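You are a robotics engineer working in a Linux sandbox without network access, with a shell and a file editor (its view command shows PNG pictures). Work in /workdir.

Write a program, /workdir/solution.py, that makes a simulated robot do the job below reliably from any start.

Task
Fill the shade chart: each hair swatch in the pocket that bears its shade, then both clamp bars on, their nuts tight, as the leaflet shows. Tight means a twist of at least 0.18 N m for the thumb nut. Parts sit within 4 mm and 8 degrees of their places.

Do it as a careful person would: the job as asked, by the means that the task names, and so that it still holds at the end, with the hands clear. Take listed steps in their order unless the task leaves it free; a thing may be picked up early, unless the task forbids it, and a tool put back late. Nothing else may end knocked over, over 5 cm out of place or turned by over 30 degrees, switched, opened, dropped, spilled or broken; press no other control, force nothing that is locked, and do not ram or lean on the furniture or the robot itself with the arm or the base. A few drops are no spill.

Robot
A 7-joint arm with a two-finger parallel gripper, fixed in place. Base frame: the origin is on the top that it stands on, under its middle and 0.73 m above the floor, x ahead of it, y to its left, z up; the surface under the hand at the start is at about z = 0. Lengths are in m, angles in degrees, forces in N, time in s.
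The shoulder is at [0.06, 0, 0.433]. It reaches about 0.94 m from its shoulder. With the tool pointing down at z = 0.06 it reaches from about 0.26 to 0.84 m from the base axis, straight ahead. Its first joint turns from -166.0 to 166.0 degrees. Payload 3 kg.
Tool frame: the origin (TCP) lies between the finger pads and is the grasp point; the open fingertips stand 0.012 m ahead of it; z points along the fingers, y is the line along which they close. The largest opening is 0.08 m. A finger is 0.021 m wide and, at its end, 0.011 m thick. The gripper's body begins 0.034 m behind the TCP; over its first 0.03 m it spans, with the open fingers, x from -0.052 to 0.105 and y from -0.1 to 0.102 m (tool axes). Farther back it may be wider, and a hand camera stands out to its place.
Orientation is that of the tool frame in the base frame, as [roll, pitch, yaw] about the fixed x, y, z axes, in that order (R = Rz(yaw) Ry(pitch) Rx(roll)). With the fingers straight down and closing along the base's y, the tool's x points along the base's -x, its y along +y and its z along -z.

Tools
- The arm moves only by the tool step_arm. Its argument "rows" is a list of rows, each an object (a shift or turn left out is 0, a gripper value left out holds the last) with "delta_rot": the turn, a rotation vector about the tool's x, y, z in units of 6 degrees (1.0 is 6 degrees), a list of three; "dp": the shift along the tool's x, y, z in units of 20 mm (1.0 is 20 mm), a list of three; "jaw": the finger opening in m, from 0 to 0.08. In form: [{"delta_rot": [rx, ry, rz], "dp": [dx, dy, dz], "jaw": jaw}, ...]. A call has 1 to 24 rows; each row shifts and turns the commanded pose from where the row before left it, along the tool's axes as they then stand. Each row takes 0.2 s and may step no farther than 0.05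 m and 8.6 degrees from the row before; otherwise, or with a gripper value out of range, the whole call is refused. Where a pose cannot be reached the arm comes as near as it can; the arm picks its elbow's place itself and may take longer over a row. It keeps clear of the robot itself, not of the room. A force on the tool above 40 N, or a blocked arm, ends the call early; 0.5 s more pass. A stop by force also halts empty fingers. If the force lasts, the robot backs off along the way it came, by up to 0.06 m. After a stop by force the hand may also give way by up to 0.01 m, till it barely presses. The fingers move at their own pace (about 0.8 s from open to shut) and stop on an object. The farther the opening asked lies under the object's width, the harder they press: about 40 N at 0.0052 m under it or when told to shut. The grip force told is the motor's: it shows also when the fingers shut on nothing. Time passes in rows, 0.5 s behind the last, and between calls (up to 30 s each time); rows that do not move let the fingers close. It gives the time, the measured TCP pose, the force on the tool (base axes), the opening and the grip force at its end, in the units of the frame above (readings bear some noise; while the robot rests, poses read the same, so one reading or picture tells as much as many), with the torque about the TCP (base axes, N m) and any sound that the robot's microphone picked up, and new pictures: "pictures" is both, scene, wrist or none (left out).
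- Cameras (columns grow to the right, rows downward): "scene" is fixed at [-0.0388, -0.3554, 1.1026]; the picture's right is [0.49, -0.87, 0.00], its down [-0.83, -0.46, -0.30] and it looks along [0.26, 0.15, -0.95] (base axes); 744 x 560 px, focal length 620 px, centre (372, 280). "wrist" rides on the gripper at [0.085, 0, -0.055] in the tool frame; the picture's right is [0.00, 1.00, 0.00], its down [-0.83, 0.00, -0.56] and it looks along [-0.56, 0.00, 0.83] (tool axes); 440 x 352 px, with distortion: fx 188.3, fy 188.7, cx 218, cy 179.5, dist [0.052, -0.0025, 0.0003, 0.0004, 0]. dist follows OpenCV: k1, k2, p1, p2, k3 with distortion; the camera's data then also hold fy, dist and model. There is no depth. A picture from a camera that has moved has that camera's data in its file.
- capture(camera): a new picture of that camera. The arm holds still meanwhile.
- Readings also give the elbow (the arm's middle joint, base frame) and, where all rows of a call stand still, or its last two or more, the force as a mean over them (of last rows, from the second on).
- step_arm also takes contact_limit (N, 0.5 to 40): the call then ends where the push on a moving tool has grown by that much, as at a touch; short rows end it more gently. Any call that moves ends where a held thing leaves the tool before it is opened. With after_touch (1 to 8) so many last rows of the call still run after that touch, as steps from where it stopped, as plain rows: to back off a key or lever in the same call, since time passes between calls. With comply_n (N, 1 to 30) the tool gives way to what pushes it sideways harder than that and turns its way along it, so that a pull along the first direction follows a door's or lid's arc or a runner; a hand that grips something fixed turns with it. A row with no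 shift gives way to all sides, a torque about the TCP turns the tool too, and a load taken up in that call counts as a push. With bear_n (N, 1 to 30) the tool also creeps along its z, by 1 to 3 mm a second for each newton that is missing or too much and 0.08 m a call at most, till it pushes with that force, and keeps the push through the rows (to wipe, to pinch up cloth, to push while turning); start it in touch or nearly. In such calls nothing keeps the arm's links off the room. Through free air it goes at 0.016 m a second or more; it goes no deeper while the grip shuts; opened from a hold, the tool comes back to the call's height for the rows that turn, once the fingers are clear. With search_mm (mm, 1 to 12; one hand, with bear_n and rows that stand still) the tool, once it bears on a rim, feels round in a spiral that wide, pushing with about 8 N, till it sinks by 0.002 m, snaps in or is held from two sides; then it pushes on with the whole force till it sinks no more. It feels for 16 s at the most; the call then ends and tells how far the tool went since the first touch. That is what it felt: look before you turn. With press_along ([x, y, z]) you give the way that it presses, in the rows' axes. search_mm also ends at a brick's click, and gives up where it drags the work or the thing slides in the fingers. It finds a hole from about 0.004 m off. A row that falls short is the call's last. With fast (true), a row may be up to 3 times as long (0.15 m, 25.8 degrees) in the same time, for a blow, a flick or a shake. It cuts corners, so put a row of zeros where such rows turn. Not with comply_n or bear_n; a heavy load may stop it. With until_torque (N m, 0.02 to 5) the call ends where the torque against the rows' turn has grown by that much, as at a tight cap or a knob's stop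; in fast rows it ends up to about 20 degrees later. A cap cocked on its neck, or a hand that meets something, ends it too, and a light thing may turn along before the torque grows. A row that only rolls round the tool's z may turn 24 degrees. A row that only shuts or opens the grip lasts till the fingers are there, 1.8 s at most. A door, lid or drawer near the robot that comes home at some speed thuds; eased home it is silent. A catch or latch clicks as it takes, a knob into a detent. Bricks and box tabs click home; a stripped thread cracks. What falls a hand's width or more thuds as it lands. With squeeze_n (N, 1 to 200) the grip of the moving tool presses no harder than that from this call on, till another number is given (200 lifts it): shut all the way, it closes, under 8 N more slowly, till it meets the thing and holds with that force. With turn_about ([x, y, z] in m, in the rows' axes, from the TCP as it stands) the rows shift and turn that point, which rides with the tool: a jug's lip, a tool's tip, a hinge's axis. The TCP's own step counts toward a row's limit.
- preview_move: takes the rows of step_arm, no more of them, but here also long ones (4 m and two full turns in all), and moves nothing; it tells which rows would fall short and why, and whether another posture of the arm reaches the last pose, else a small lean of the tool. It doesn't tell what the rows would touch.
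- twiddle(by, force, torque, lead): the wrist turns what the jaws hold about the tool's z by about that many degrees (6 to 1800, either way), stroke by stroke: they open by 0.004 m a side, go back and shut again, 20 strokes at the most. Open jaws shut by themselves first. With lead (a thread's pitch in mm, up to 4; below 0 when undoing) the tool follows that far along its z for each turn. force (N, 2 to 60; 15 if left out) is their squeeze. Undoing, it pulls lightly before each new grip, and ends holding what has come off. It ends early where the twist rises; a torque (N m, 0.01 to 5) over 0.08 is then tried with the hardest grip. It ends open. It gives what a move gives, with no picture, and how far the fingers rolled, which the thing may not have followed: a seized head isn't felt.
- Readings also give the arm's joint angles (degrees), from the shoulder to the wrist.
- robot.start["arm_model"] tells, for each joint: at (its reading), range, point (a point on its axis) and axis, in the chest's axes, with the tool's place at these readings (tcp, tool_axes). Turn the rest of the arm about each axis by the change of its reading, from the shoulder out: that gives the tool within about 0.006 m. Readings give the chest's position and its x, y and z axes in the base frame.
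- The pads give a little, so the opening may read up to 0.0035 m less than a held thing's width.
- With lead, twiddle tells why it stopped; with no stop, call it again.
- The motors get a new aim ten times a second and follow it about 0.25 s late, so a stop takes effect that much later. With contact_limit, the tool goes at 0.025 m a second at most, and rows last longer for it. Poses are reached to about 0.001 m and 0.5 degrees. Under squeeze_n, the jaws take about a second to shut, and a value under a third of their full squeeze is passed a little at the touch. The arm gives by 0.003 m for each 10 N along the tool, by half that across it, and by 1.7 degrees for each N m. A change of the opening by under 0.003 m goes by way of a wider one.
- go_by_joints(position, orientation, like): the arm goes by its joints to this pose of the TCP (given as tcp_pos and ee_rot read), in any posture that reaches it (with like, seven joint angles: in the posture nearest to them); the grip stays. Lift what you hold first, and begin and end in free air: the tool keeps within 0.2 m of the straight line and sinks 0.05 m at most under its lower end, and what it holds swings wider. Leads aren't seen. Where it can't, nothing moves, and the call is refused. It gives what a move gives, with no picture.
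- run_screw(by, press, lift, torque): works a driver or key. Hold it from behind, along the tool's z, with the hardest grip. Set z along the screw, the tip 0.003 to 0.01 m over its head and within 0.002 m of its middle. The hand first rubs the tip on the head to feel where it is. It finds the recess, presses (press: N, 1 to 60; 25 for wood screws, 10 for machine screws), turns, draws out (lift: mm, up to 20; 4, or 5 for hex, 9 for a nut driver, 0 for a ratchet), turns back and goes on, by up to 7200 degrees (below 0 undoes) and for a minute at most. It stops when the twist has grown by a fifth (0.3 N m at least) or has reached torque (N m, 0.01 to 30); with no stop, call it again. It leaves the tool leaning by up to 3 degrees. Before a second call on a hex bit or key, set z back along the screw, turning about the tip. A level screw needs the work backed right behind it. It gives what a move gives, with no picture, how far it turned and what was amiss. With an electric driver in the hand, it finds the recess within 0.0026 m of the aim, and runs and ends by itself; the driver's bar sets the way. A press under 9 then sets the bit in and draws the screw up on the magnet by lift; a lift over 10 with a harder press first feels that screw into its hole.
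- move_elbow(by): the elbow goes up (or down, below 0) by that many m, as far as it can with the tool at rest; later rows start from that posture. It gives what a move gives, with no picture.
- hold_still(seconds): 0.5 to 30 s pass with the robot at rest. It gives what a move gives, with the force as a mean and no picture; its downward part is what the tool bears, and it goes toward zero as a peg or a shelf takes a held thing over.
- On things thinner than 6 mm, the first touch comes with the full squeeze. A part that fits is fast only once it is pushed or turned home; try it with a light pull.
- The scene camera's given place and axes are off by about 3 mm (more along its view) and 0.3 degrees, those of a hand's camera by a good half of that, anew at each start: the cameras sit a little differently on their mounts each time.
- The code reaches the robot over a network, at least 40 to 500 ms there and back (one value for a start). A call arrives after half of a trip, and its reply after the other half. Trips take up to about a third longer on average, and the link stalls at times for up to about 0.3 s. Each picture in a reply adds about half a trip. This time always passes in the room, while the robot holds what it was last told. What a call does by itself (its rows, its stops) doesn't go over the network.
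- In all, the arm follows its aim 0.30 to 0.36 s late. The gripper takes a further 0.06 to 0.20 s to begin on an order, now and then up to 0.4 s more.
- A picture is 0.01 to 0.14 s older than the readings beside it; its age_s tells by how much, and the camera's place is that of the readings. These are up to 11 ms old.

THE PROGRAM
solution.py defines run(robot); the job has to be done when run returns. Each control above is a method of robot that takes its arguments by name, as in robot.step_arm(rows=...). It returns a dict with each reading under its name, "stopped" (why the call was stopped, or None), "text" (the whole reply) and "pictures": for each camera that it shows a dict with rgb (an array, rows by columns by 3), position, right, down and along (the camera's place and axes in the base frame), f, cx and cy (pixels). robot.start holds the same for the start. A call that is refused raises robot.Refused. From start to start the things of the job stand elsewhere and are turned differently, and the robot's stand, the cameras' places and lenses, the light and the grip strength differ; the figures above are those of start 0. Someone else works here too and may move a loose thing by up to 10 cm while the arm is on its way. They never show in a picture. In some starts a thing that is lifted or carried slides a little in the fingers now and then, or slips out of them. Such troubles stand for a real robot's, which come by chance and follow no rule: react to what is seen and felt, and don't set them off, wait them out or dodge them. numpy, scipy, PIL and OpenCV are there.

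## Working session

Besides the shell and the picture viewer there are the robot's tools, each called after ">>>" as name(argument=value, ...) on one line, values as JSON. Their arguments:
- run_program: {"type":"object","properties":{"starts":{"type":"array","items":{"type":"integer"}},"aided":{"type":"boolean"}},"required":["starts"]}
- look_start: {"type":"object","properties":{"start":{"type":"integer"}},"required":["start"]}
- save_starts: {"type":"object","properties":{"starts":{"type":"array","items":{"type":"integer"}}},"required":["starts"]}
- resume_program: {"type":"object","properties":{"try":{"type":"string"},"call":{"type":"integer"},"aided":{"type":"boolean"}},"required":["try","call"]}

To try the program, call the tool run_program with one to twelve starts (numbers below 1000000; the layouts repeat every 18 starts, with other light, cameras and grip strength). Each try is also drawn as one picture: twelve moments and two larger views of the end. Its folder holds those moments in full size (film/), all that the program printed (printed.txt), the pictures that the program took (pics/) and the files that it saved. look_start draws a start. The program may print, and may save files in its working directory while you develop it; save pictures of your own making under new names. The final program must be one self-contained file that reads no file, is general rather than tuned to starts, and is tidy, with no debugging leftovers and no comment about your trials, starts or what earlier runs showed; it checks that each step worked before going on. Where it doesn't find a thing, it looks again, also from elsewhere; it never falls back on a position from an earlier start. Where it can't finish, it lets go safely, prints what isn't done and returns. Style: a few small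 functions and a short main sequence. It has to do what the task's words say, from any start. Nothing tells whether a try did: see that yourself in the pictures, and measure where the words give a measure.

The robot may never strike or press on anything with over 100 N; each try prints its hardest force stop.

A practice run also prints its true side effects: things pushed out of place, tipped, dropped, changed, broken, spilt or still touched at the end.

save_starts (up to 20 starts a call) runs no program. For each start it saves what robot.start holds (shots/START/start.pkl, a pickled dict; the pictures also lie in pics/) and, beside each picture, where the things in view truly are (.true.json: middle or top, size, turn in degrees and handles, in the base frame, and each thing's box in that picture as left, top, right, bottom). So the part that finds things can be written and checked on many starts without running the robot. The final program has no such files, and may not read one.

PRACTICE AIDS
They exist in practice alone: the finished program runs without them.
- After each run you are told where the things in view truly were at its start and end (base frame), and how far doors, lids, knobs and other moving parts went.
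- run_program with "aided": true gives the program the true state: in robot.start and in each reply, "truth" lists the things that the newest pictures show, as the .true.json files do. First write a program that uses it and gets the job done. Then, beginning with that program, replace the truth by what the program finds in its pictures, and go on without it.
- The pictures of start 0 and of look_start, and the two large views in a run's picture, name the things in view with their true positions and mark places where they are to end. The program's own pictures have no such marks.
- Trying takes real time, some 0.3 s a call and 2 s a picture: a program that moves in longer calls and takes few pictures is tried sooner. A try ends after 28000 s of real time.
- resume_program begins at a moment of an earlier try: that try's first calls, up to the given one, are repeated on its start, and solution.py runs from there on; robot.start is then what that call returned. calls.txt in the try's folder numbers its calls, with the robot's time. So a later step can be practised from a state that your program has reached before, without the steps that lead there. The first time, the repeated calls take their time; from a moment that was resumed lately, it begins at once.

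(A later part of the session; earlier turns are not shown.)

>>> run_program(starts=[0,2,3,8,9,12,15,16,17], aided=true)

```text
start 0: the program ran to its end; ended at 92 s after 126 calls; force stops 0; side effects: none; picture: runs/009_start0/film.png
truly, at the start (base frame, m): black hair swatch middle [0.376, 0.142, 0.009], turned -85.0 degrees; brown hair swatch middle [0.427, -0.365, 0.009], turned -110.0 degrees; gold hair swatch middle [0.24, 0.251, 0.009], turned -122.0 degrees; cream hair swatch middle [0.117, -0.306, 0.009], turned -91.0 degrees; grey hair swatch middle [0.285, -0.54, 0.009], turned -79.0 degrees; orange hair swatch middle [0.4, 0.227, 0.009], turned -93.0 degrees; red hair swatch middle [0.064, -0.451, 0.009], turned -108.0 degrees; purple hair swatch middle [0.253, -0.359, 0.009], turned -81.0 degrees; blue hair swatch middle [0.437, 0.305, 0.009], turned -97.0 degrees; green hair swatch middle [0.2, -0.418, 0.009], turned -119.0 degrees; clamp bar middle [0.35, 0.107, 0.006], turned -3.0 degrees; clamp bar middle [0.279, -0.31, 0.006], turned -10.0 degrees; thumb nut middle [0.5, 0.17, 0.009], turned -96.0 degrees; thumb nut middle [0.353, -0.465, 0.009], turned -70.0 degrees; leaflet middle [0.593, -0.145, 0.133], turned -100.0 degrees
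truly, at the end (base frame, m): black hair swatch middle [0.376, 0.142, 0.009], turned -85.0 degrees; brown hair swatch middle [0.427, -0.365, 0.009], turned -110.0 degrees; cream hair swatch middle [0.117, -0.306, 0.009], turned -91.0 degrees; grey hair swatch middle [0.285, -0.54, 0.009], turned -79.0 degrees; orange hair swatch middle [0.4, 0.227, 0.009], turned -93.0 degrees; red hair swatch middle [0.064, -0.451, 0.009], turned -108.0 degrees; pink hair swatch middle [0.184, 0.129, 0.009], turned -81.0 degrees; purple hair swatch middle [0.253, -0.359, 0.009], turned -81.0 degrees; blue hair swatch middle [0.437, 0.305, 0.009], turned -97.0 degrees; green hair swatch middle [0.2, -0.418, 0.009], turned -119.0 degrees; clamp bar middle [0.35, 0.107, 0.006], turned -3.0 degrees; clamp bar middle [0.279, -0.31, 0.006], turned -10.0 degrees; thumb nut middle [0.353, -0.465, 0.009], turned -70.0 degrees; leaflet middle [0.593, -0.145, 0.133], turned -100.0 degrees
 [ 40   3  40 132  -2  70   2]
go True | [341.4 313.8 310.3] err [0.4 1.7 0.3] [ 0.  -0.3 -0.1] F [-0.6, 0.8, -0.8] gap 0.0002 None t 8.8 q [ 24   3  24 132  -1  70   1]
go True | [463.2 116.9 311.2] err [-0.5  1.1  1.2] [-0.   0.  -0.2] F [-0.9, -0.3, -0.1] gap 0.0002 None t 11.8 q [  8   2   8 132   0  71   0]
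go True | [ 463.9 -115.2  310. ] err [0.2 0.6 0. ] [-0.1  0.   0. ] F [-0.1, -0.7, 0.4] gap 0.0002 None t 14.8 q [ -8   2  -8 132   0  70   0]
go True | [ 343.1 -312.3  310. ] err [ 2.1 -0.2  0. ] [-0.2 -0.2 -0.1] F [0.4, -0.1, -0.9] gap 0.0002 None t 17.8 q [-24   3 -24 132   1  70  -1]
go True | [ 134.  -413.6  311.2] err [1.1 0.  1.2] [-0.2  0.  -0.3] F [0.2, 0.5, 0.2] gap 0.0002 None t 20.7 q [-40   3 -40 132   2  71  -2]
go True | [339.  -97.7 311.3] err [1.4 1.4 1.3] [-0.2  0.1  0.2] F [0.9, -0.1, 0.1] gap 0.0002 None t 26.5 q [-10 -22  -9 158  -6  64  -3]
go True | [ 367.4 -104.2  168.7] err [ 0.3  0.4 -1.3] [-0.3  0.1  0.2] F [-0.1, 0.4, 0.9] gap 0.0002 None t 28.9 q [ -8   7  -9 156  -2  37  -5]
go True | [323.6 -14.2 100.8] err [0.6 0.7 0.8] [ 0.1 -0.1  0. ] F [-0.4, 0.4, 0.7] gap 0.0002 None t 33.1 q [ 13  20 -21 162 -85   8  -1]
go True | [ 293.6 -171.1  100.8] err [0.3 1.  0.8] [ 0.   0.1 -0.2] F [-0.8, 0.2, 0.0] gap 0.0002 None t 40.5 q [-59  20  23 163  47   8  18]
go True | [ 344.9 -171.5   80.3] err [0.6 0.1 0.3] [-0.1  0.3  0.1] F [1.1, 0.4, 0.0] gap 0.0002 None t 44.9 q [-28  25  -3 153 -14  17  -6]
go True | [370.9 -33.7  80.5] err [0.6 0.3 0.5] [-0.2 -0.   0. ] F [0.6, -0.2, -0.5] gap 0.0002 None t 47.4 q [-15  24   6 157  -8  14   9]
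go True | [280.4 -87.1  90.8] err [1.7 0.8 0.8] [-0.2 -0.   0. ] F [0.1, -0.4, 0.0] gap 0.0002 None t 49.8 q [-19  19  -4 169 -14   7   2]
go True | [328.8 -96.6 100.3] err [1.  0.6 0.3] [-0.2 -0.   0. ] F [0.0, -0.3, 0.0] gap 0.0002 None t 51.8 q [-22  18   0 163 -11  14   0]
gold h [0.264 0.236] -32 ['YYYYY', 'YYYnn'] [36, 45, 47, 47, 50]
cream  [ 0.145 -0.306] -1 ['YYYYY', 'YYYYY'] [74, 74, 74, 74, 156]
pink h [0.212 0.133] 9 ['nnYYY', 'Ynnnn'] [-42, -24, -14, -1, 12]
teal h [0.163 0.316] 13 ['YYYYY', 'Ynnnn'] [4, 15, 20, 26, 33]
(-52.5, 114) ['YYYYYY', 'YYYYYn'] [24, 31, 36, 42, 48, 54]
(-52.5, 76) ['nYYYYY', 'YYYnnn'] [17, 24, 29, 35, 41, 47]
(-52.5, 38) ['nYYYYY', 'YYnnnn'] [10, 17, 22, 28, 34, 40]
(-52.5, -38) ['nYYYYY', '------'] [-4, 4, 8, 14, 20, 27]
(-52.5, -76) ['nYYYYY', '------'] [-4, 4, 8, 14, 20, 27]
(-52.5, -114) ['YYYYYY', '------'] [17, 18, 19, 20, 22, 27]
stud YYYYYYYYYYYYYYYY

start 2: the program ran to its end; ended at 102 s after 106 calls; force stops 0; side effects: none; picture: runs/009_start2/film.png
truly, at the start (base frame, m): black hair swatch middle [0.403, 0.076, 0.009], turned -104.0 degrees; brown hair swatch middle [0.321, -0.286, 0.009], turned -116.0 degrees; gold hair swatch middle [0.298, 0.25, 0.009], turned -102.0 degrees; cream hair swatch middle [0.116, -0.363, 0.009], turned -97.0 degrees; grey hair swatch middle [0.352, -0.5, 0.009], turned -79.0 degrees; orange hair swatch middle [0.395, 0.203, 0.009], turned -97.0 degrees; red hair swatch middle [0.141, -0.465, 0.009], turned -106.0 degrees; pink hair swatch middle [0.304, 0.184, 0.009], turned -136.0 degrees; purple hair swatch middle [0.265, -0.361, 0.009], turned -126.0 degrees; blue hair swatch middle [0.504, 0.302, 0.009], turned -85.0 degrees; green hair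 swatch middle [0.177, -0.414, 0.009], turned -92.0 degrees; clamp bar middle [0.358, 0.119, 0.006], turned -10.0 degrees; clamp bar middle [0.279, -0.31, 0.006], turned -10.0 degrees; thumb nut middle [0.504, 0.186, 0.009], turned -104.0 degrees; thumb nut middle [0.429, -0.444, 0.009], turned -102.0 degrees; leaflet middle [0.593, -0.145, 0.133], turned -100.0 degrees
truly, at the end (base frame, m): black hair swatch middle [0.403, 0.076, 0.009], turned -104.0 degrees; brown hair swatch middle [0.321, -0.286, 0.009], turned -116.0 degrees; gold hair swatch middle [0.298, 0.25, 0.009], turned -102.0 degrees; cream hair swatch middle [0.116, -0.363, 0.009], turned -97.0 degrees; grey hair swatch middle [0.352, -0.5, 0.009], turned -79.0 degrees; orange hair swatch middle [0.395, 0.203, 0.009], turned -97.0 degrees; red hair swatch middle [0.141, -0.465, 0.009], turned -106.0 degrees; pink hair swatch middle [0.304, 0.184, 0.009], turned -136.0 degrees; purple hair swatch middle [0.265, -0.361, 0.009], turned -126.0 degrees; blue hair swatch middle [0.504, 0.302, 0.009], turned -85.0 degrees; green hair swatch middle [0.177, -0.414, 0.009], turned -92.0 degrees; clamp bar middle [0.358, 0.119, 0.006], turned -10.0 degrees; clamp bar middle [0.279, -0.31, 0.006], turned -10.0 degrees; thumb nut middle [0.504, 0.186, 0.009], turned -104.0 degrees; thumb nut middle [0.429, -0.444, 0.009], turned -102.0 degrees; leaflet middle [0.593, -0.145, 0.133], turned -100.0 degrees
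go True | [ 132.5 -414.4  310.5] err [-0.4 -0.8  0.5] [0.4 0.  0.1] F [-0.4, 0.0, -0.4] gap 0.0 None t 6.1 q [-66   3 -14 132   0  71   0]
go True | [ 339.9 -311.9  310.9] err [-1.1  0.2  0.9] [0.1 0.  0.1] F [-0.2, 0.1, -0.4] gap 0.0 None t 9.2 q [-49   2   0 132   0  70   0]
go True | [ 462.6 -115.7  308.1] err [-1.1  0.1 -1.9] [ 0.2 -0.2  0.1] F [-0.6, -0.2, -0.1] gap 0.0 None t 12.5 q [-31   2  15 132  -1  70   1]
go True | [463.7 114.5 309.9] err [-0.  -1.3 -0.1] [ 0.   0.4 -0.1] F [0.6, 0.6, 0.2] gap 0.0 None t 15.6 q [-14   3  30 132  -2  71   1]
go True | [342.5 312.2 310.6] err [1.5 0.1 0.6] [-0.   0.2  0. ] F [-0.7, -0.6, 0.4] gap 0.0 None t 18.7 q [ -3   4  51 132  -3  71   2]
go True | [133.8 412.1 310.5] err [ 0.9 -1.5  0.5] [ 0.1  0.  -0. ] F [-0.1, -0.2, 1.3] gap 0.0 None t 21.9 q [ 15   5  65 132  -5  71   4]
go True | [337.7 -96.5 312.1] err [1.3 0.8 2.1] [-0.1  0.2 -0.1] F [0.7, -0.2, 0.4] gap 0.0 None t 29.6 q [-34 -23  16 158   4  64 -12]
go True | [ 367.1 -104.8  172.8] err [ 1.1 -2.2  2.8] [ 0.   0.2 -0.1] F [-0.1, 0.2, -0.7] gap 0.0 None t 32.2 q [-36   7  17 156  -8  38  -2]
go True | [321.3 -13.8 100.7] err [ 0.2 -0.5  0.7] [-0.   0.2  0.1] F [0.5, 0.4, 0.0] gap 0.0 None t 36.5 q [-21  18  10 162 -91  18   0]
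go True | [ 292.3 -169.8  100.9] err [-0.4  0.9  0.9] [-0.1  0.1  0.2] F [0.3, 0.2, -0.1] gap 0.0 None t 44.4 q [-76  22  32 166  16   4  40]
go True | [ 343.6 -170.7   81.5] err [-0.1 -1.   1.5] [0.1 0.1 0.2] F [0.7, -0.1, -1.1] gap 0.0 None t 48.7 q [-45  26   9 152 -34  19   8]
go True | [368.4 -31.   79.6] err [-0.2  1.  -0.4] [0.1 0.1 0.2] F [-0.6, 0.7, -0.6] gap 0.0 None t 51.6 q [-31  26  16 156 -31  17  26]
go True | [278.3 -87.3  91.9] err [ 0.9 -0.6  1.9] [0.1 0.1 0.1] F [0.2, 0.5, -0.5] gap 0.0 None t 54.2 q [-34  19   3 168 -41  10  21]
go True | [326.1 -97.5 101.5] err [-0.5 -2.   1.5] [0.1 0.1 0.2] F [0.4, 0.1, -0.1] gap 0.0 None t 56.4 q [-40  19  13 162 -31  17  14]
pink h [0.323 0.164] -46 ['YYYYY', 'YYYYY'] [82, 89, 93, 97, 102]
teal h [0.186 0.246] -20 ['nnnnY', 'nnnnn'] [-17, -15, -10, -5, 1]
(-52.5, 114) ['YYYYYY', 'YYYYYn'] [22, 29, 34, 40, 46, 52]
(-52.5, 76) ['nnYYYY', 'YYYnnn'] [15, 22, 27, 33, 39, 46]
(-52.5, 38) ['nnYYYY', 'YYnnnn'] [8, 16, 21, 26, 32, 39]
(-52.5, -38) ['nYYYYY', '------'] [-5, 3, 7, 13, 19, 26]
(-52.5, -76) ['nYYYYY', '------'] [-5, 3, 7, 13, 19, 26]
(-52.5, -114) ['YYYYYY', '------'] [17, 18, 19, 20, 22, 26]
stud YYYYYYYYYYYYYYYY

start 3: the program ran to its end; ended at 58 s after 116 calls; force stops 0; side effects: none; picture: runs/009_start3/film.png
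truly, at the start (base frame, m): black hair swatch middle [0.452, 0.093, 0.009], turned -98.0 degrees; brown hair swatch middle [0.386, -0.397, 0.009], turned -84.0 degrees; cream hair swatch middle [0.088, -0.269, 0.009], turned -70.0 degrees; grey hair swatch middle [0.253, -0.521, 0.009], turned -65.0 degrees; orange hair swatch middle [0.47, 0.225, 0.009], turned -109.0 degrees; red hair swatch middle [0.086, -0.425, 0.009], turned -87.0 degrees; purple hair swatch middle [0.194, -0.33, 0.009], turned -137.0 degrees; blue hair swatch middle [0.431, 0.333, 0.009], turned -87.0 degrees; green hair swatch middle [0.189, -0.42, 0.009], turned -98.0 degrees; clamp bar middle [0.263, 0.125, 0.006], turned -1.0 degrees; clamp bar middle [0.279, -0.31, 0.006], turned -10.0 degrees; thumb nut middle [0.495, 0.147, 0.009], turned -71.0 degrees; thumb nut middle [0.483, -0.413, 0.009], turned -112.0 degrees; leaflet middle [0.593, -0.145, 0.133], turned -100.0 degrees
truly, at the end (base frame, m): black hair swatch middle [0.452, 0.093, 0.009], turned -98.0 degrees; brown hair swatch middle [0.386, -0.397, 0.009], turned -84.0 degrees; cream hair swatch middle [0.088, -0.269, 0.009], turned -70.0 degrees; grey hair swatch middle [0.253, -0.521, 0.009], turned -65.0 degrees; orange hair swatch middle [0.47, 0.225, 0.009], turned -109.0 degrees; red hair swatch middle [0.086, -0.425, 0.009], turned -87.0 degrees; purple hair swatch middle [0.194, -0.33, 0.009], turned -137.0 degrees; blue hair swatch middle [0.431, 0.333, 0.009], turned -87.0 degrees; green hair swatch middle [0.189, -0.42, 0.009], turned -98.0 degrees; clamp bar middle [0.263, 0.125, 0.006], turned -1.0 degrees; clamp bar middle [0.279, -0.31, 0.006], turned -10.0 degrees; thumb nut middle [0.495, 0.147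, 0.009], turned -71.0 degrees; thumb nut middle [0.483, -0.413, 0.009], turned -112.0 degrees; leaflet middle [0.593, -0.145, 0.133], turned -100.0 degrees
 True | [133.1 413.3 311.3] err [ 0.2 -0.3  1.3] [ 0.1  0.1 -0. ] F [-0.1, -0.4, 0.4] gap 0.0 None t 6.2 q [ 46   3  34 132  -2  71   1]
go True | [342.  312.9 310.8] err [1.  0.8 0.8] [-0.2  0.2  0. ] F [0.0, 0.2, 0.4] gap 0.0 None t 8.8 q [ 30   3  18 132  -1  71   1]
go True | [464.  116.1 310. ] err [0.3 0.3 0. ] [-0.1  0.2 -0.2] F [-0.4, 0.9, -0.3] gap 0.0 None t 11.4 q [ 14   3   2 132   0  71   0]
go True | [ 463.1 -114.4  310. ] err [-0.6  1.4  0. ] [ 0.1  0.2 -0.1] F [-0.5, -0.6, 0.8] gap 0.0 None t 14.1 q [ -3   2 -13 132   0  71   0]
go True | [ 341.4 -311.   310. ] err [0.4 1.1 0. ] [-0.2  0.3  0.1] F [1.0, 0.3, 0.9] gap 0.0 None t 16.7 q [-19   3 -29 132   2  71  -1]
go True | [ 133.6 -413.2  311.8] err [0.7 0.4 1.8] [ 0.3 -0.1 -0.2] F [-0.3, 0.0, 0.6] gap 0.0 None t 19.3 q [-36   3 -44 132   2  71  -2]
go True | [337.9 -97.3 311.1] err [-0.6  0.3  1.1] [-0.1  0.1 -0. ] F [0.7, -0.4, 0.3] gap 0.0 None t 24.9 q [ -4 -23 -15 158  -8  64  -1]
go True | [ 368.7 -102.4  171. ] err [0.7 0.6 1. ] [-0.1  0.1 -0. ] F [-0.4, 0.1, 1.0] gap 0.0 None t 27.1 q [ -2   7 -15 156  -1  38  -6]
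go True | [323.6 -12.7 101.4] err [0.3 0.8 1.4] [-0.3 -0.   0.1] F [0.0, -0.4, -1.0] gap 0.0 None t 30.9 q [ 24  21 -30 163 -80   5  -5]
go True | [ 294.7 -169.7  101.1] err [0.  1.2 1.1] [-0.2  0.1  0.2] F [0.0, -0.4, 0.7] gap 0.0 None t 37.8 q [-52  19  18 162  53  10  13]
go True | [ 345.6 -169.5   81. ] err [-0.1  0.5  1. ] [-0.3  0.3 -0. ] F [-1.2, -0.1, 0.6] gap 0.0 None t 41.6 q [-23  25  -6 154  -8  16 -11]
go True | [370.8 -32.8  81. ] err [ 0.1 -0.5  1. ] [-0.   0.2  0.1] F [-0.8, 0.2, 0.3] gap 0.0 None t 43.8 q [-10  24   3 157  -1  15   4]
go True | [281.1 -86.4  92.4] err [1.6 0.5 2.4] [-0.1  0.2  0.1] F [-0.6, 0.3, 0.1] gap 0.0 None t 46.0 q [-15  18  -6 170  -7   7  -4]
go True | [331.5 -95.4 101. ] err [2.8 0.4 1. ] [-0.1  0.3  0.2] F [0.0, 0.3, 0.1] gap 0.0 None t 47.6 q [-16  18  -3 162  -5  15  -4]
gold h [0.176 0.266] 17 ['nYYYY', 'nnnnn'] [-13, -10, -7, -1, 5]
cream  [ 0.114 -0.259] 20 ['YYYYY', 'YYYYY'] [16, 11, 11, 15, 17]
pink h [0.238 0.184] -36 ['YYYYY', 'Ynnnn'] [-5, 0, 7, 15, 28]
(-52.5, 114) ['YYYYYY', 'YYYYYn'] [24, 31, 36, 42, 48, 55]
(-52.5, 76) ['YYYYYY', 'YYYnnn'] [17, 25, 29, 35, 41, 48]
(-52.5, 38) ['nYYYYY', 'YYnnnn'] [10, 18, 23, 28, 34, 41]
(-52.5, -38) ['nYYYYY', '------'] [-3, 5, 9, 15, 21, 28]
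(-52.5, -76) ['nYYYYY', '------'] [-3, 5, 9, 15, 21, 28]
(-52.5, -114) ['YYYYYY', '------'] [17, 18, 19, 20, 22, 28]
stud YYYYYYYYYYYYYYYY

start 8: the program ran to its end; ended at 99 s after 137 calls; force stops 0; side effects: none; picture: runs/009_start8/film.png
truly, at the start (base frame, m): black hair swatch middle [0.455, 0.203, 0.009], turned -84.0 degrees; brown hair swatch middle [0.3, -0.291, 0.009], turned -119.0 degrees; cream hair swatch middle [0.174, -0.271, 0.009], turned -77.0 degrees; grey hair swatch middle [0.436, -0.424, 0.009], turned -122.0 degrees; orange hair swatch middle [0.376, 0.288, 0.009], turned -87.0 degrees; red hair swatch middle [0.259, -0.46, 0.009], turned -81.0 degrees; pink hair swatch middle [0.258, 0.256, 0.009], turned -126.0 degrees; purple hair swatch middle [0.319, -0.211, 0.009], turned -110.0 degrees; blue hair swatch middle [0.471, 0.382, 0.009], turned -98.0 degrees; teal hair swatch middle [0.273, 0.415, 0.009], turned -106.0 degrees; green hair swatch middle [0.119, -0.347, 0.009], turned -74.0 degrees; clamp bar middle [0.358, 0.19, 0.006], turned -10.0 degrees; clamp bar middle [0.28, -0.239, 0.006], turned -10.0 degrees; thumb nut middle [0.55, 0.238, 0.009], turned -87.0 degrees; thumb nut middle [0.484, -0.348, 0.009], turned -111.0 degrees; leaflet middle [0.589, -0.072, 0.133], turned -100.0 degrees
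truly, at the end (base frame, m): black hair swatch middle [0.455, 0.203, 0.009], turned -84.0 degrees; brown hair swatch middle [0.3, -0.291, 0.009], turned -119.0 degrees; cream hair swatch middle [0.174, -0.271, 0.009], turned -77.0 degrees; grey hair swatch middle [0.436, -0.424, 0.009], turned -122.0 degrees; orange hair swatch middle [0.376, 0.288, 0.009], turned -87.0 degrees; red hair swatch middle [0.259, -0.46, 0.009], turned -81.0 degrees; pink hair swatch middle [0.258, 0.256, 0.009], turned -126.0 degrees; purple hair swatch middle [0.319, -0.211, 0.009], turned -110.0 degrees; teal hair swatch middle [0.273, 0.415, 0.009], turned -106.0 degrees; green hair swatch middle [0.119, -0.347, 0.009], turned -74.0 degrees; clamp bar middle [0.358, 0.19, 0.006], turned -10.0 degrees; clamp bar middle [0.28, -0.239, 0.006], turned -10.0 degrees; thumb nut middle [0.484, -0.348, 0.009], turned -111.0 degrees; leaflet middle [0.589, -0.072, 0.133], turned -100.0 degrees
132   1  71  -1]
go True | [ 341.2 -311.5  310. ] err [0.2 0.6 0. ] [0.1 0.  0.1] F [0.0, -0.1, -0.7] gap 0.0002 None t 8.7 q [-43   2  -5 132   0  70   0]
go True | [ 464.9 -117.7  309.8] err [ 1.2 -1.9 -0.2] [0.3 0.  0. ] F [-0.2, 0.9, 0.2] gap 0.0002 None t 11.7 q [-26   3  10 132  -1  70   0]
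go True | [464.4 114.2 311.6] err [ 0.7 -1.6  1.6] [-0.1  0.3  0.1] F [-0.2, -0.5, 0.3] gap 0.0002 None t 14.6 q [ -9   3  25 132  -1  71   1]
go True | [342.3 312.8 310.3] err [1.3 0.7 0.3] [ 0.1  0.1 -0. ] F [-0.3, 0.3, 0.8] gap 0.0002 None t 17.6 q [  8   4  40 132  -2  71   2]
go True | [135.6 412.5 311.2] err [ 2.7 -1.1  1.2] [0.2 0.  0.4] F [-0.5, -0.6, 0.1] gap 0.0002 None t 20.4 q [ 19   5  62 132  -4  71   4]
go True | [338.1 -26.3 310.2] err [0.3 1.2 0.2] [ 0.  -0.1 -0. ] F [0.3, -0.7, -0.6] gap 0.0002 None t 27.2 q [-22 -26  17 161   9  64  -3]
go True | [367.1 -32.4 170.1] err [-0.2  0.4  0.1] [ 0.1 -0.1 -0.1] F [0.0, -0.3, -0.5] gap 0.0002 None t 29.5 q [-25   5  17 159  -1  36   4]
go True | [321.4  55.9 100.7] err [-1.2 -0.7  0.7] [-0.  -0.   0.2] F [0.0, -0.1, 0.0] gap 0.0002 None t 33.7 q [ -7  19  11 162 -78  18   3]
go True | [ 293.8 -100.6  101.5] err [-0.1  0.2  1.5] [ 0.1 -0.1 -0. ] F [0.5, 0.3, 0.2] gap 0.0002 None t 41.0 q [-73  24  39 172  16  -5  48]
go True | [ 345.9 -100.5   80.9] err [ 1.  -0.6  0.9] [-0.   0.2  0.2] F [-0.2, -0.2, 1.0] gap 0.0002 None t 45.2 q [-34  24   9 157 -29  16  14]
go True | [370.8  37.2  78.9] err [ 0.8 -0.6 -1.1] [-0.1  0.2  0.3] F [-1.2, 0.1, 0.2] gap 0.0002 None t 47.7 q [-20  26  17 156 -22  15  30]
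go True | [279.6 -16.3  90.3] err [0.9 0.4 0.3] [-0.1  0.2  0.3] F [0.8, 0.8, 0.0] gap 0.0002 None t 50.1 q [-20  20   5 171 -30   6  25]
go True | [329.  -26.9 100.9] err [ 1.1 -1.2  0.9] [-0.1  0.2  0.3] F [-0.2, 0.6, 0.7] gap 0.0002 None t 52.1 q [-30  19  16 164 -25  14  21]
cream  [ 0.201 -0.265] 13 ['YYYYY', 'YYYYY'] [42, 42, 42, 42, 42]
pink h [0.281 0.24 ] -36 ['YYYYY', 'YYYYY'] [49, 57, 61, 66, 71]
green  [ 0.146 -0.339] 16 ['YYYYY', 'YYYYY'] [183, 183, 183, 183, 183]
gold h [0.16  0.287] -18 ['nnnnn', 'nnnnn'] [-17, -24, -25, -25, -19]
(-52.5, 114) ['YYYYYY', 'YYYYYY'] [23, 31, 36, 41, 47, 54]
(-52.5, 76) ['YYYYYY', 'YYYYYn'] [17, 24, 29, 34, 40, 47]
(-52.5, 38) ['nnYYYY', 'YYYYnn'] [10, 17, 22, 27, 34, 40]
(-52.5, -38) ['nnnYYY', 'YYnnnn'] [-4, 3, 8, 14, 20, 27]
(-52.5, -76) ['nnnYYY', 'YYnnnn'] [-11, -3, 1, 7, 13, 21]
(-52.5, -114) ['nnYYYY', '------'] [-16, -9, -4, 2, 9, 19]
stud -nnnYnnnYnnnnYYY

start 9: the program ran to its end; ended at 66 s after 117 calls; force stops 0; side effects: none; picture: runs/009_start9/film.png
truly, at the start (base frame, m): black hair swatch middle [0.437, 0.239, 0.009], turned -112.0 degrees; brown hair swatch middle [0.379, -0.318, 0.009], turned -114.0 degrees; gold hair swatch middle [0.206, 0.327, 0.009], turned -88.0 degrees; cream hair swatch middle [0.165, -0.186, 0.009], turned -123.0 degrees; grey hair swatch middle [0.295, -0.466, 0.009], turned -104.0 degrees; orange hair swatch middle [0.485, 0.28, 0.009], turned -121.0 degrees; red hair swatch middle [0.175, -0.445, 0.009], turned -123.0 degrees; pink hair swatch middle [0.282, 0.169, 0.009], turned -104.0 degrees; purple hair swatch middle [0.247, -0.314, 0.009], turned -124.0 degrees; blue hair swatch middle [0.454, 0.375, 0.009], turned -117.0 degrees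; teal hair swatch middle [0.136, 0.372, 0.009], turned -79.0 degrees; green hair swatch middle [0.129, -0.317, 0.009], turned -119.0 degrees; clamp bar middle [0.344, 0.182, 0.006], turned -18.0 degrees; clamp bar middle [0.28, -0.239, 0.006], turned -10.0 degrees; thumb nut middle [0.549, 0.228, 0.009], turned -81.0 degrees; thumb nut middle [0.462, -0.341, 0.009], turned -95.0 degrees
truly, at the end (base frame, m): black hair swatch middle [0.437, 0.239, 0.009], turned -112.0 degrees; brown hair swatch middle [0.379, -0.318, 0.009], turned -114.0 degrees; gold hair swatch middle [0.206, 0.327, 0.009], turned -88.0 degrees; cream hair swatch middle [0.165, -0.186, 0.009], turned -123.0 degrees; grey hair swatch middle [0.295, -0.466, 0.009], turned -104.0 degrees; orange hair swatch middle [0.485, 0.28, 0.009], turned -121.0 degrees; pink hair swatch middle [0.282, 0.169, 0.009], turned -104.0 degrees; purple hair swatch middle [0.247, -0.314, 0.009], turned -124.0 degrees; blue hair swatch middle [0.454, 0.375, 0.009], turned -117.0 degrees; teal hair swatch middle [0.136, 0.372, 0.009], turned -79.0 degrees; clamp bar middle [0.344, 0.182, 0.006], turned -18.0 degrees; clamp bar middle [0.28, -0.239, 0.006], turned -10.0 degrees; thumb nut middle [0.549, 0.228, 0.009], turned -81.0 degrees; thumb nut middle [0.462, -0.341, 0.009], turned -95.0 degrees; leaflet middle [0.593, -0.075, 0.133], turned -100.0 degrees
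0.2 0.  0.1] F [0.1, -0.4, 0.4] gap 0.0003 None t 5.6 q [-68   3 -12 132   0  71   0]
go True | [ 338.9 -313.8  311.2] err [-2.1 -1.7  1.2] [-0.2  0.3  0. ] F [0.6, -0.7, 0.1] gap 0.0003 None t 8.3 q [-50   2   2 132   0  71   0]
go True | [ 463.8 -115.3  310.8] err [0.1 0.5 0.8] [ 0.1 -0.1  0.2] F [0.3, 1.0, 0.1] gap 0.0003 None t 11.0 q [-32   2  17 132  -1  70   1]
go True | [463.1 114.5 310.6] err [-0.6 -1.3  0.6] [0.1 0.  0.2] F [-0.3, 0.2, -0.7] gap 0.0003 None t 13.7 q [-15   3  31 132  -1  70   1]
go True | [342.1 311.1 311.6] err [ 1.1 -1.   1.6] [-0.2  0.2  0.1] F [0.2, -0.8, 0.0] gap 0.0003 None t 16.4 q [ -4   4  53 132  -3  71   2]
go True | [133.1 414.5 311.4] err [0.2 0.9 1.4] [-0.1 -0.1  0.1] F [-0.5, -0.3, 0.6] gap 0.0003 None t 19.1 q [ 14   6  66 132  -5  71   4]
go True | [337.1 -31.4 312.3] err [ 0.8 -0.8  2.3] [0.2 0.1 0. ] F [-0.6, 0.9, -0.5] gap 0.0003 None t 25.6 q [-28 -27  22 161  11  65  -6]
go True | [366.6 -36.9 171.2] err [ 0.8 -0.7  1.2] [0.2 0.2 0. ] F [-0.1, 0.1, -0.1] gap 0.0003 None t 27.9 q [-32   5  24 159  -2  37   5]
go True | [321.5  52.2 101.5] err [-0.3 -1.4  1.5] [0.  0.  0.3] F [0.6, 0.1, 0.5] gap 0.0003 None t 31.8 q [-14  19  17 162 -80  20   3]
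go True | [ 292.3 -104.7  101.2] err [ 0.4 -1.1  1.2] [ 0.1  0.1 -0.1] F [0.2, 0.1, 0.2] gap 0.0003 None t 38.7 q [-74  24  37 172   9  -4  53]
go True | [ 343.9 -104.3   81.7] err [ 1.1 -1.2  1.7] [-0.2  0.2  0.4] F [-0.6, 0.2, -0.5] gap 0.0003 None t 42.6 q [-40  24  12 157 -34  17  17]
go True | [371.   33.2  83.4] err [ 2.  -1.2  3.4] [-0.   0.2  0. ] F [0.2, -0.4, -0.1] gap 0.0003 None t 44.9 q [-26  26  21 156 -29  17  34]
go True | [279.  -20.9  91.3] err [ 1.7 -1.5  1.3] [-0.1  0.2  0. ] F [-0.3, 0.1, 0.7] gap 0.0003 None t 46.9 q [-26  20   7 170 -39   7  31]
go True | [327.3 -30.2 101.6] err [ 0.8 -1.4  1.6] [-0.1  0.2  0. ] F [0.0, 0.0, 0.3] gap 0.0003 None t 48.7 q [-35  19  19 164 -29  15  24]
cream  [ 0.188 -0.201] -33 ['YYYYY', '-----'] [-11, -4, 0, 8, 20]
pink h [0.309 0.162] -14 ['YYYYY', 'YYYYY'] [55, 67, 75, 85, 97]
green  [ 0.153 -0.331] -29 ['YYYYY', '-----'] [126, 170, 174, 50, 50]
(-52.5, 114) ['YYYYYY', 'YYYYYY'] [23, 30, 35, 40, 47, 53]
(-52.5, 76) ['YnYYYY', 'YYYYYn'] [16, 23, 28, 33, 39, 46]
(-52.5, 38) ['nnnYYY', 'YYYYnn'] [9, 16, 21, 26, 32, 39]
(-52.5, -38) ['nnnYYY', 'YYnnnn'] [-6, 2, 7, 12, 18, 25]
(-52.5, -76) ['nnnYYY', 'YYnnnn'] [-13, -5, -1, 5, 11, 20]
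(-52.5, -114) ['nnYYYY', '------'] [-18, -11, -6, 0, 8, 18]
stud -nnnYnnnYnnnnYYY

start 12: the program ran to its end; ended at 54 s after 116 calls; force stops 0; side effects: none; picture: runs/009_start12/film.png
truly, at the start (base frame, m): black hair swatch middle [0.397, 0.151, 0.009], turned -98.0 degrees; brown hair swatch middle [0.354, -0.362, 0.009], turned -126.0 degrees; gold hair swatch middle [0.199, 0.286, 0.009], turned -95.0 degrees; cream hair swatch middle [0.05, -0.304, 0.009], turned -97.0 degrees; grey hair swatch middle [0.288, -0.534, 0.009], turned -80.0 degrees; orange hair swatch middle [0.431, 0.222, 0.009], turned -91.0 degrees; red hair swatch middle [0.206, -0.491, 0.009], turned -115.0 degrees; pink hair swatch middle [0.235, 0.117, 0.009], turned -94.0 degrees; purple hair swatch middle [0.298, -0.403, 0.009], turned -128.0 degrees; blue hair swatch middle [0.38, 0.347, 0.009], turned -126.0 degrees; teal hair swatch middle [0.292, 0.329, 0.009], turned -76.0 degrees; green hair swatch middle [0.124, -0.403, 0.009], turned -118.0 degrees; clamp bar middle [0.358, 0.119, 0.006], turned -10.0 degrees; clamp bar middle [0.279, -0.31, 0.006], turned -10.0 degrees; thumb nut middle [0.499, 0.158, 0.009], turned -114.0 degrees; thumb nut middle [0.397, -0.44, 0.009], turned -91.0 degrees
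truly, at the end (base frame, m): black hair swatch middle [0.397, 0.151, 0.009], turned -98.0 degrees; brown hair swatch middle [0.354, -0.362, 0.009], turned -126.0 degrees; gold hair swatch middle [0.199, 0.286, 0.009], turned -95.0 degrees; cream hair swatch middle [0.05, -0.304, 0.009], turned -97.0 degrees; grey hair swatch middle [0.288, -0.534, 0.009], turned -80.0 degrees; orange hair swatch middle [0.431, 0.222, 0.009], turned -91.0 degrees; red hair swatch middle [0.206, -0.491, 0.009], turned -115.0 degrees; pink hair swatch middle [0.235, 0.117, 0.009], turned -94.0 degrees; purple hair swatch middle [0.298, -0.403, 0.009], turned -128.0 degrees; blue hair swatch middle [0.38, 0.347, 0.009], turned -126.0 degrees; teal hair swatch middle [0.292, 0.329, 0.009], turned -76.0 degrees; green hair swatch middle [0.124, -0.403, 0.009], turned -118.0 degrees; clamp bar middle [0.358, 0.119, 0.006], turned -10.0 degrees; clamp bar middle [0.279, -0.31, 0.006], turned -10.0 degrees; thumb nut middle [0.397, -0.44, 0.009], turned -91.0 degrees; leaflet middle [0.593, -0.145, 0.133], turned -100.0 degrees
-413.5  309.8] err [-0.1  0.1 -0.2] [-0.2  0.1 -0.1] F [-0.2, 0.1, -0.2] gap 0.0 None t 5.6 q [-63   3 -17 132   1  70  -1]
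go True | [ 341.8 -312.2  310.5] err [ 0.8 -0.1  0.5] [-0.1  0.1 -0.1] F [-1.1, -0.7, -0.9] gap 0.0 None t 8.1 q [-45   3  -3 132   0  71   0]
go True | [ 464.6 -115.6  310.4] err [0.9 0.2 0.4] [ 0.1  0.2 -0.1] F [0.0, 0.5, -0.3] gap 0.0 None t 10.7 q [-28   3  12 132  -1  71   0]
go True | [464.3 116.2 310.3] err [0.6 0.4 0.3] [-0.2 -0.1 -0. ] F [-0.1, -0.2, 0.8] gap 0.0 None t 13.2 q [-11   3  27 132  -1  70   1]
go True | [342.  312.2 310.7] err [1.  0.1 0.7] [ 0.2  0.2 -0.1] F [-0.6, -0.3, -0.3] gap 0.0 None t 15.7 q [  7   4  42 132  -2  71   2]
go True | [134.  414.4 309.8] err [ 1.1  0.8 -0.2] [-0.1 -0.1 -0. ] F [0.6, 0.4, 0.1] gap 0.0 None t 18.2 q [ 17   6  64 132  -5  71   4]
go True | [338.8 -98.5 311.5] err [ 1.2 -0.6  1.5] [ 0.  -0.1 -0.1] F [0.6, 0.5, -0.1] gap 0.0 None t 25.1 q [-30 -23  12 158   2  63 -10]
go True | [ 368.  -104.2  170.8] err [ 0.9 -0.8  0.8] [0.1 0.  0. ] F [-0.2, -0.6, 0.2] gap 0.0 None t 27.2 q [-31   7  13 156  -7  37  -2]
go True | [323.  -14.2 101.4] err [ 0.3 -0.4  1.4] [0.2 0.1 0. ] F [0.2, 0.3, -0.8] gap 0.0 None t 30.9 q [-17  18   7 162 -90  17   0]
go True | [ 293.9 -171.9  100.8] err [ 0.3 -0.8  0.8] [-0. -0.  0.] F [0.2, 0.1, -0.1] gap 0.0 None t 37.5 q [-74  22  31 165  19   4  38]
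go True | [ 345.5 -171.8   81.3] err [ 0.9 -1.4  1.3] [-0.   0.3  0.1] F [-0.3, -0.4, 0.0] gap 0.0 None t 41.3 q [-43  26   8 152 -31  19   6]
go True | [371.5 -33.7  80.3] err [ 1.4 -1.   0.3] [-0.   0.3  0.1] F [-0.1, -0.3, -0.2] gap 0.0 None t 43.4 q [-30  26  16 155 -28  17  23]
go True | [279.7 -88.1  91.1] err [ 1.1 -1.1  1.1] [-0.   0.3  0.1] F [0.2, -0.6, 0.5] gap 0.0 None t 45.3 q [-33  19   2 168 -38  10  18]
go True | [328.2 -96.8 101.5] err [ 0.4 -0.7  1.5] [-0.   0.3  0.1] F [0.0, -1.4, 0.0] gap 0.0 None t 46.9 q [-38  19  12 162 -28  17  12]
gold h [0.227 0.284] -5 ['YYYYY', 'YYnnn'] [22, 40, 40, 40, 40]
cream  [ 0.078 -0.307] -7 ['YYYYY', 'YYYYY'] [72, 73, 74, 75, 75]
pink h [0.263 0.115] -4 ['YYYYY', 'YYYYn'] [11, 23, 31, 42, 54]
(-52.5, 114) ['YYYYYY', 'YYYYYn'] [24, 31, 36, 41, 47, 54]
(-52.5, 76) ['YnYYYY', 'YYYnnn'] [17, 24, 29, 34, 40, 47]
(-52.5, 38) ['nnYYYY', 'YYnnnn'] [10, 17, 22, 27, 34, 40]
(-52.5, -38) ['nYYYYY', '------'] [-4, 4, 8, 14, 20, 27]
(-52.5, -76) ['nYYYYY', '------'] [-4, 4, 8, 14, 20, 27]
(-52.5, -114) ['YYYYYY', '------'] [16, 18, 19, 20, 22, 27]
stud YYYYYYYYYYYYYYYY

start 15: the program ran to its end; ended at 60 s after 116 calls; force stops 0; side effects: none; picture: runs/009_start15/film.png
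truly, at the start (base frame, m): black hair swatch middle [0.403, 0.08, 0.009], turned -120.0 degrees; brown hair swatch middle [0.231, -0.272, 0.009], turned -120.0 degrees; gold hair swatch middle [0.183, 0.277, 0.009], turned -107.0 degrees; cream hair swatch middle [0.151, -0.312, 0.009], turned -95.0 degrees; grey hair swatch middle [0.319, -0.535, 0.009], turned -89.0 degrees; orange hair swatch middle [0.421, 0.19, 0.009], turned -115.0 degrees; pink hair swatch middle [0.199, 0.165, 0.009], turned -73.0 degrees; purple hair swatch middle [0.417, -0.453, 0.009], turned -110.0 degrees; blue hair swatch middle [0.455, 0.287, 0.009], turned -73.0 degrees; teal hair swatch middle [0.239, 0.331, 0.009], turned -95.0 degrees; green hair swatch middle [0.204, -0.47, 0.009], turned -71.0 degrees; clamp bar middle [0.358, 0.119, 0.006], turned -10.0 degrees; clamp bar middle [0.279, -0.31, 0.006], turned -10.0 degrees; thumb nut middle [0.555, 0.149, 0.009], turned -135.0 degrees; thumb nut middle [0.467, -0.404, 0.009], turned -99.0 degrees
truly, at the end (base frame, m): black hair swatch middle [0.403, 0.08, 0.009], turned -120.0 degrees; brown hair swatch middle [0.231, -0.272, 0.009], turned -120.0 degrees; gold hair swatch middle [0.183, 0.277, 0.009], turned -107.0 degrees; cream hair swatch middle [0.151, -0.312, 0.009], turned -95.0 degrees; grey hair swatch middle [0.319, -0.535, 0.009], turned -89.0 degrees; orange hair swatch middle [0.421, 0.19, 0.009], turned -115.0 degrees; pink hair swatch middle [0.199, 0.165, 0.009], turned -73.0 degrees; purple hair swatch middle [0.417, -0.453, 0.009], turned -110.0 degrees; blue hair swatch middle [0.455, 0.287, 0.009], turned -73.0 degrees; teal hair swatch middle [0.239, 0.331, 0.009], turned -95.0 degrees; green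 hair swatch middle [0.204, -0.47, 0.009], turned -71.0 degrees; clamp bar middle [0.358, 0.119, 0.006], turned -10.0 degrees; clamp bar middle [0.279, -0.31, 0.006], turned -10.0 degrees; thumb nut middle [0.555, 0.149, 0.009], turned -135.0 degrees; thumb nut middle [0.467, -0.404, 0.009], turned -99.0 degrees; leaflet middle [0.593, -0.145, 0.133], turned -100.0 degrees
 None t 5.9 q [ 51   3  29 132  -1  71   1]
go True | [341.2 312.3 310.1] err [0.2 0.2 0.1] [0.  0.1 0. ] F [0.0, -0.3, -0.2] gap 0.0 None t 8.4 q [ 34   3  14 132  -1  71   0]
go True | [463.6 115.2 310. ] err [-0.1 -0.6  0. ] [-0.1  0.2  0.1] F [-0.2, 0.8, 0.2] gap 0.0 None t 11.1 q [ 18   3  -2 132   0  71   0]
go True | [ 463.6 -115.5  310.3] err [-0.1  0.3  0.3] [ 0.1 -0.2 -0.1] F [-0.3, -0.6, -0.3] gap 0.0 None t 13.6 q [  1   2 -17 132   0  70   0]
go True | [ 341.1 -311.9  310.2] err [0.1 0.2 0.2] [-0.3  0.1 -0.1] F [0.6, 0.0, -0.2] gap 0.0 None t 16.2 q [-16   3 -33 132   2  71  -2]
go True | [ 133.6 -413.4  311.1] err [0.7 0.2 1.1] [-0.2  0.2  0.2] F [-0.5, 0.6, -0.9] gap 0.0 None t 18.8 q [-32   4 -48 132   3  71  -2]
go True | [335.8 -99.  311.5] err [-0.5  0.8  1.5] [-0.1 -0.1 -0.1] F [0.7, 0.5, -0.2] gap 0.0 None t 24.5 q [  1 -24 -20 159 -11  64   1]
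go True | [ 365.3 -104.8  171.3] err [-0.5  0.5  1.3] [-0.1 -0.   0. ] F [-0.5, -0.5, -0.1] gap 0.0 None t 26.6 q [  4   7 -21 156   0  37  -7]
go True | [320.9 -15.1 101.6] err [-0.5  0.6  1.6] [-0.   0.1  0. ] F [-1.0, -0.2, -0.2] gap 0.0 None t 30.4 q [ 35  24 -40 164 -77   0  -6]
go True | [ 292.4 -172.1  101.7] err [0.1 0.9 1.7] [-0.1  0.1  0.2] F [-0.3, -0.4, 0.0] gap 0.0 None t 37.1 q [-49  19  15 162  55  11  11]
go True | [ 342.6 -172.    80.7] err [-0.7  0.3  0.7] [-0.   0.1  0.1] F [0.5, 0.3, -0.7] gap 0.0 None t 40.9 q [-22  25  -8 154  -5  16 -13]
go True | [368.8 -34.4  81.7] err [0.1 0.2 1.7] [-0.1  0.1  0.2] F [-0.1, -0.2, 0.8] gap 0.0 None t 43.1 q [ -9  24   2 157   1  14   3]
go True | [277.1 -88.7  91.2] err [-0.2  0.2  1.2] [-0.1  0.1  0.2] F [-0.8, -0.1, -0.6] gap 0.0 None t 45.1 q [-14  19  -6 170  -4   6  -6]
go True | [326.8 -98.3 101.1] err [ 0.3 -0.3  1.1] [-0.1  0.1  0.2] F [-0.4, 0.9, 0.1] gap 0.0 None t 46.7 q [-14  18  -5 163  -3  14  -6]
brown  [ 0.255 -0.286] -30 ['YYYYY', '-----'] [145, 163, 50, 50, 50]
gold h [0.21  0.269] -17 ['nYYYY', 'nnnnn'] [2, 13, 17, 23, 29]
cream  [ 0.179 -0.314] -5 ['YYYYY', '-----'] [125, 161, 162, 163, 50]
pink h [0.226 0.173] 17 ['nnYYY', 'Ynnnn'] [-28, -17, -9, 5, 19]
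(-52.5, 114) ['YYYYYY', 'YYYYYn'] [22, 30, 34, 40, 46, 53]
(-52.5, 76) ['nYYYYY', 'YYYnnn'] [15, 23, 27, 33, 39, 46]
(-52.5, 38) ['nnYYYY', 'YYnnnn'] [8, 16, 21, 26, 32, 39]
(-52.5, -38) ['nYYYYY', '------'] [-5, 3, 8, 13, 19, 26]
(-52.5, -76) ['nYYYYY', '------'] [-5, 3, 8, 13, 19, 26]
(-52.5, -114) ['YYYYYY', '------'] [18, 20, 21, 22, 23, 27]
stud YYYYYYYYYYYYYYYY

start 16: the program ran to its end; ended at 59 s after 127 calls; force stops 0; side effects: none; picture: runs/009_start16/film.png
truly, at the start (base frame, m): black hair swatch middle [0.237, 0.416, 0.009], turned -49.0 degrees; brown hair swatch middle [0.498, -0.017, 0.009], turned -84.0 degrees; gold hair swatch middle [-0.081, 0.296, 0.009], turned -60.0 degrees; cream hair swatch middle [0.308, -0.164, 0.009], turned -26.0 degrees; grey hair swatch middle [0.608, -0.143, 0.009], turned -33.0 degrees; orange hair swatch middle [0.099, 0.421, 0.009], turned -47.0 degrees; red hair swatch middle [0.429, -0.267, 0.009], turned -82.0 degrees; pink hair swatch middle [0.032, 0.293, 0.009], turned -64.0 degrees; purple hair swatch middle [0.526, -0.106, 0.009], turned -56.0 degrees; blue hair swatch middle [0.093, 0.532, 0.009], turned -66.0 degrees; teal hair swatch middle [-0.026, 0.44, 0.009], turned -27.0 degrees; green hair swatch middle [0.4, -0.197, 0.009], turned -80.0 degrees; clamp bar middle [0.169, 0.338, 0.006], turned 35.0 degrees; clamp bar middle [0.417, -0.021, 0.006], turned 35.0 degrees; thumb nut middle [0.215, 0.487, 0.009], turned -76.0 degrees; thumb nut middle [0.59, -0.022, 0.009], turned -18.0 degrees
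truly, at the end (base frame, m): black hair swatch middle [0.237, 0.416, 0.009], turned -49.0 degrees; brown hair swatch middle [0.498, -0.017, 0.009], turned -84.0 degrees; gold hair swatch middle [-0.081, 0.296, 0.009], turned -60.0 degrees; cream hair swatch middle [0.308, -0.164, 0.009], turned -26.0 degrees; grey hair swatch middle [0.608, -0.143, 0.009], turned -33.0 degrees; orange hair swatch middle [0.099, 0.421, 0.009], turned -47.0 degrees; red hair swatch middle [0.429, -0.267, 0.009], turned -82.0 degrees; pink hair swatch middle [0.032, 0.293, 0.009], turned -64.0 degrees; purple hair swatch middle [0.526, -0.106, 0.009], turned -56.0 degrees; blue hair swatch middle [0.093, 0.532, 0.009], turned -66.0 degrees; teal hair swatch middle [-0.026, 0.44, 0.009], turned -27.0 degrees; green hair swatch middle [0.4, -0.197, 0.009], turned -80.0 degrees; clamp bar middle [0.169, 0.338, 0.006], turned 35.0 degrees; clamp bar middle [0.417, -0.021, 0.006], turned 35.0 degrees; thumb nut middle [0.215, 0.487, 0.009], turned -76.0 degrees; leaflet middle [0.514, 0.329, 0.133], turned -56.0 degrees
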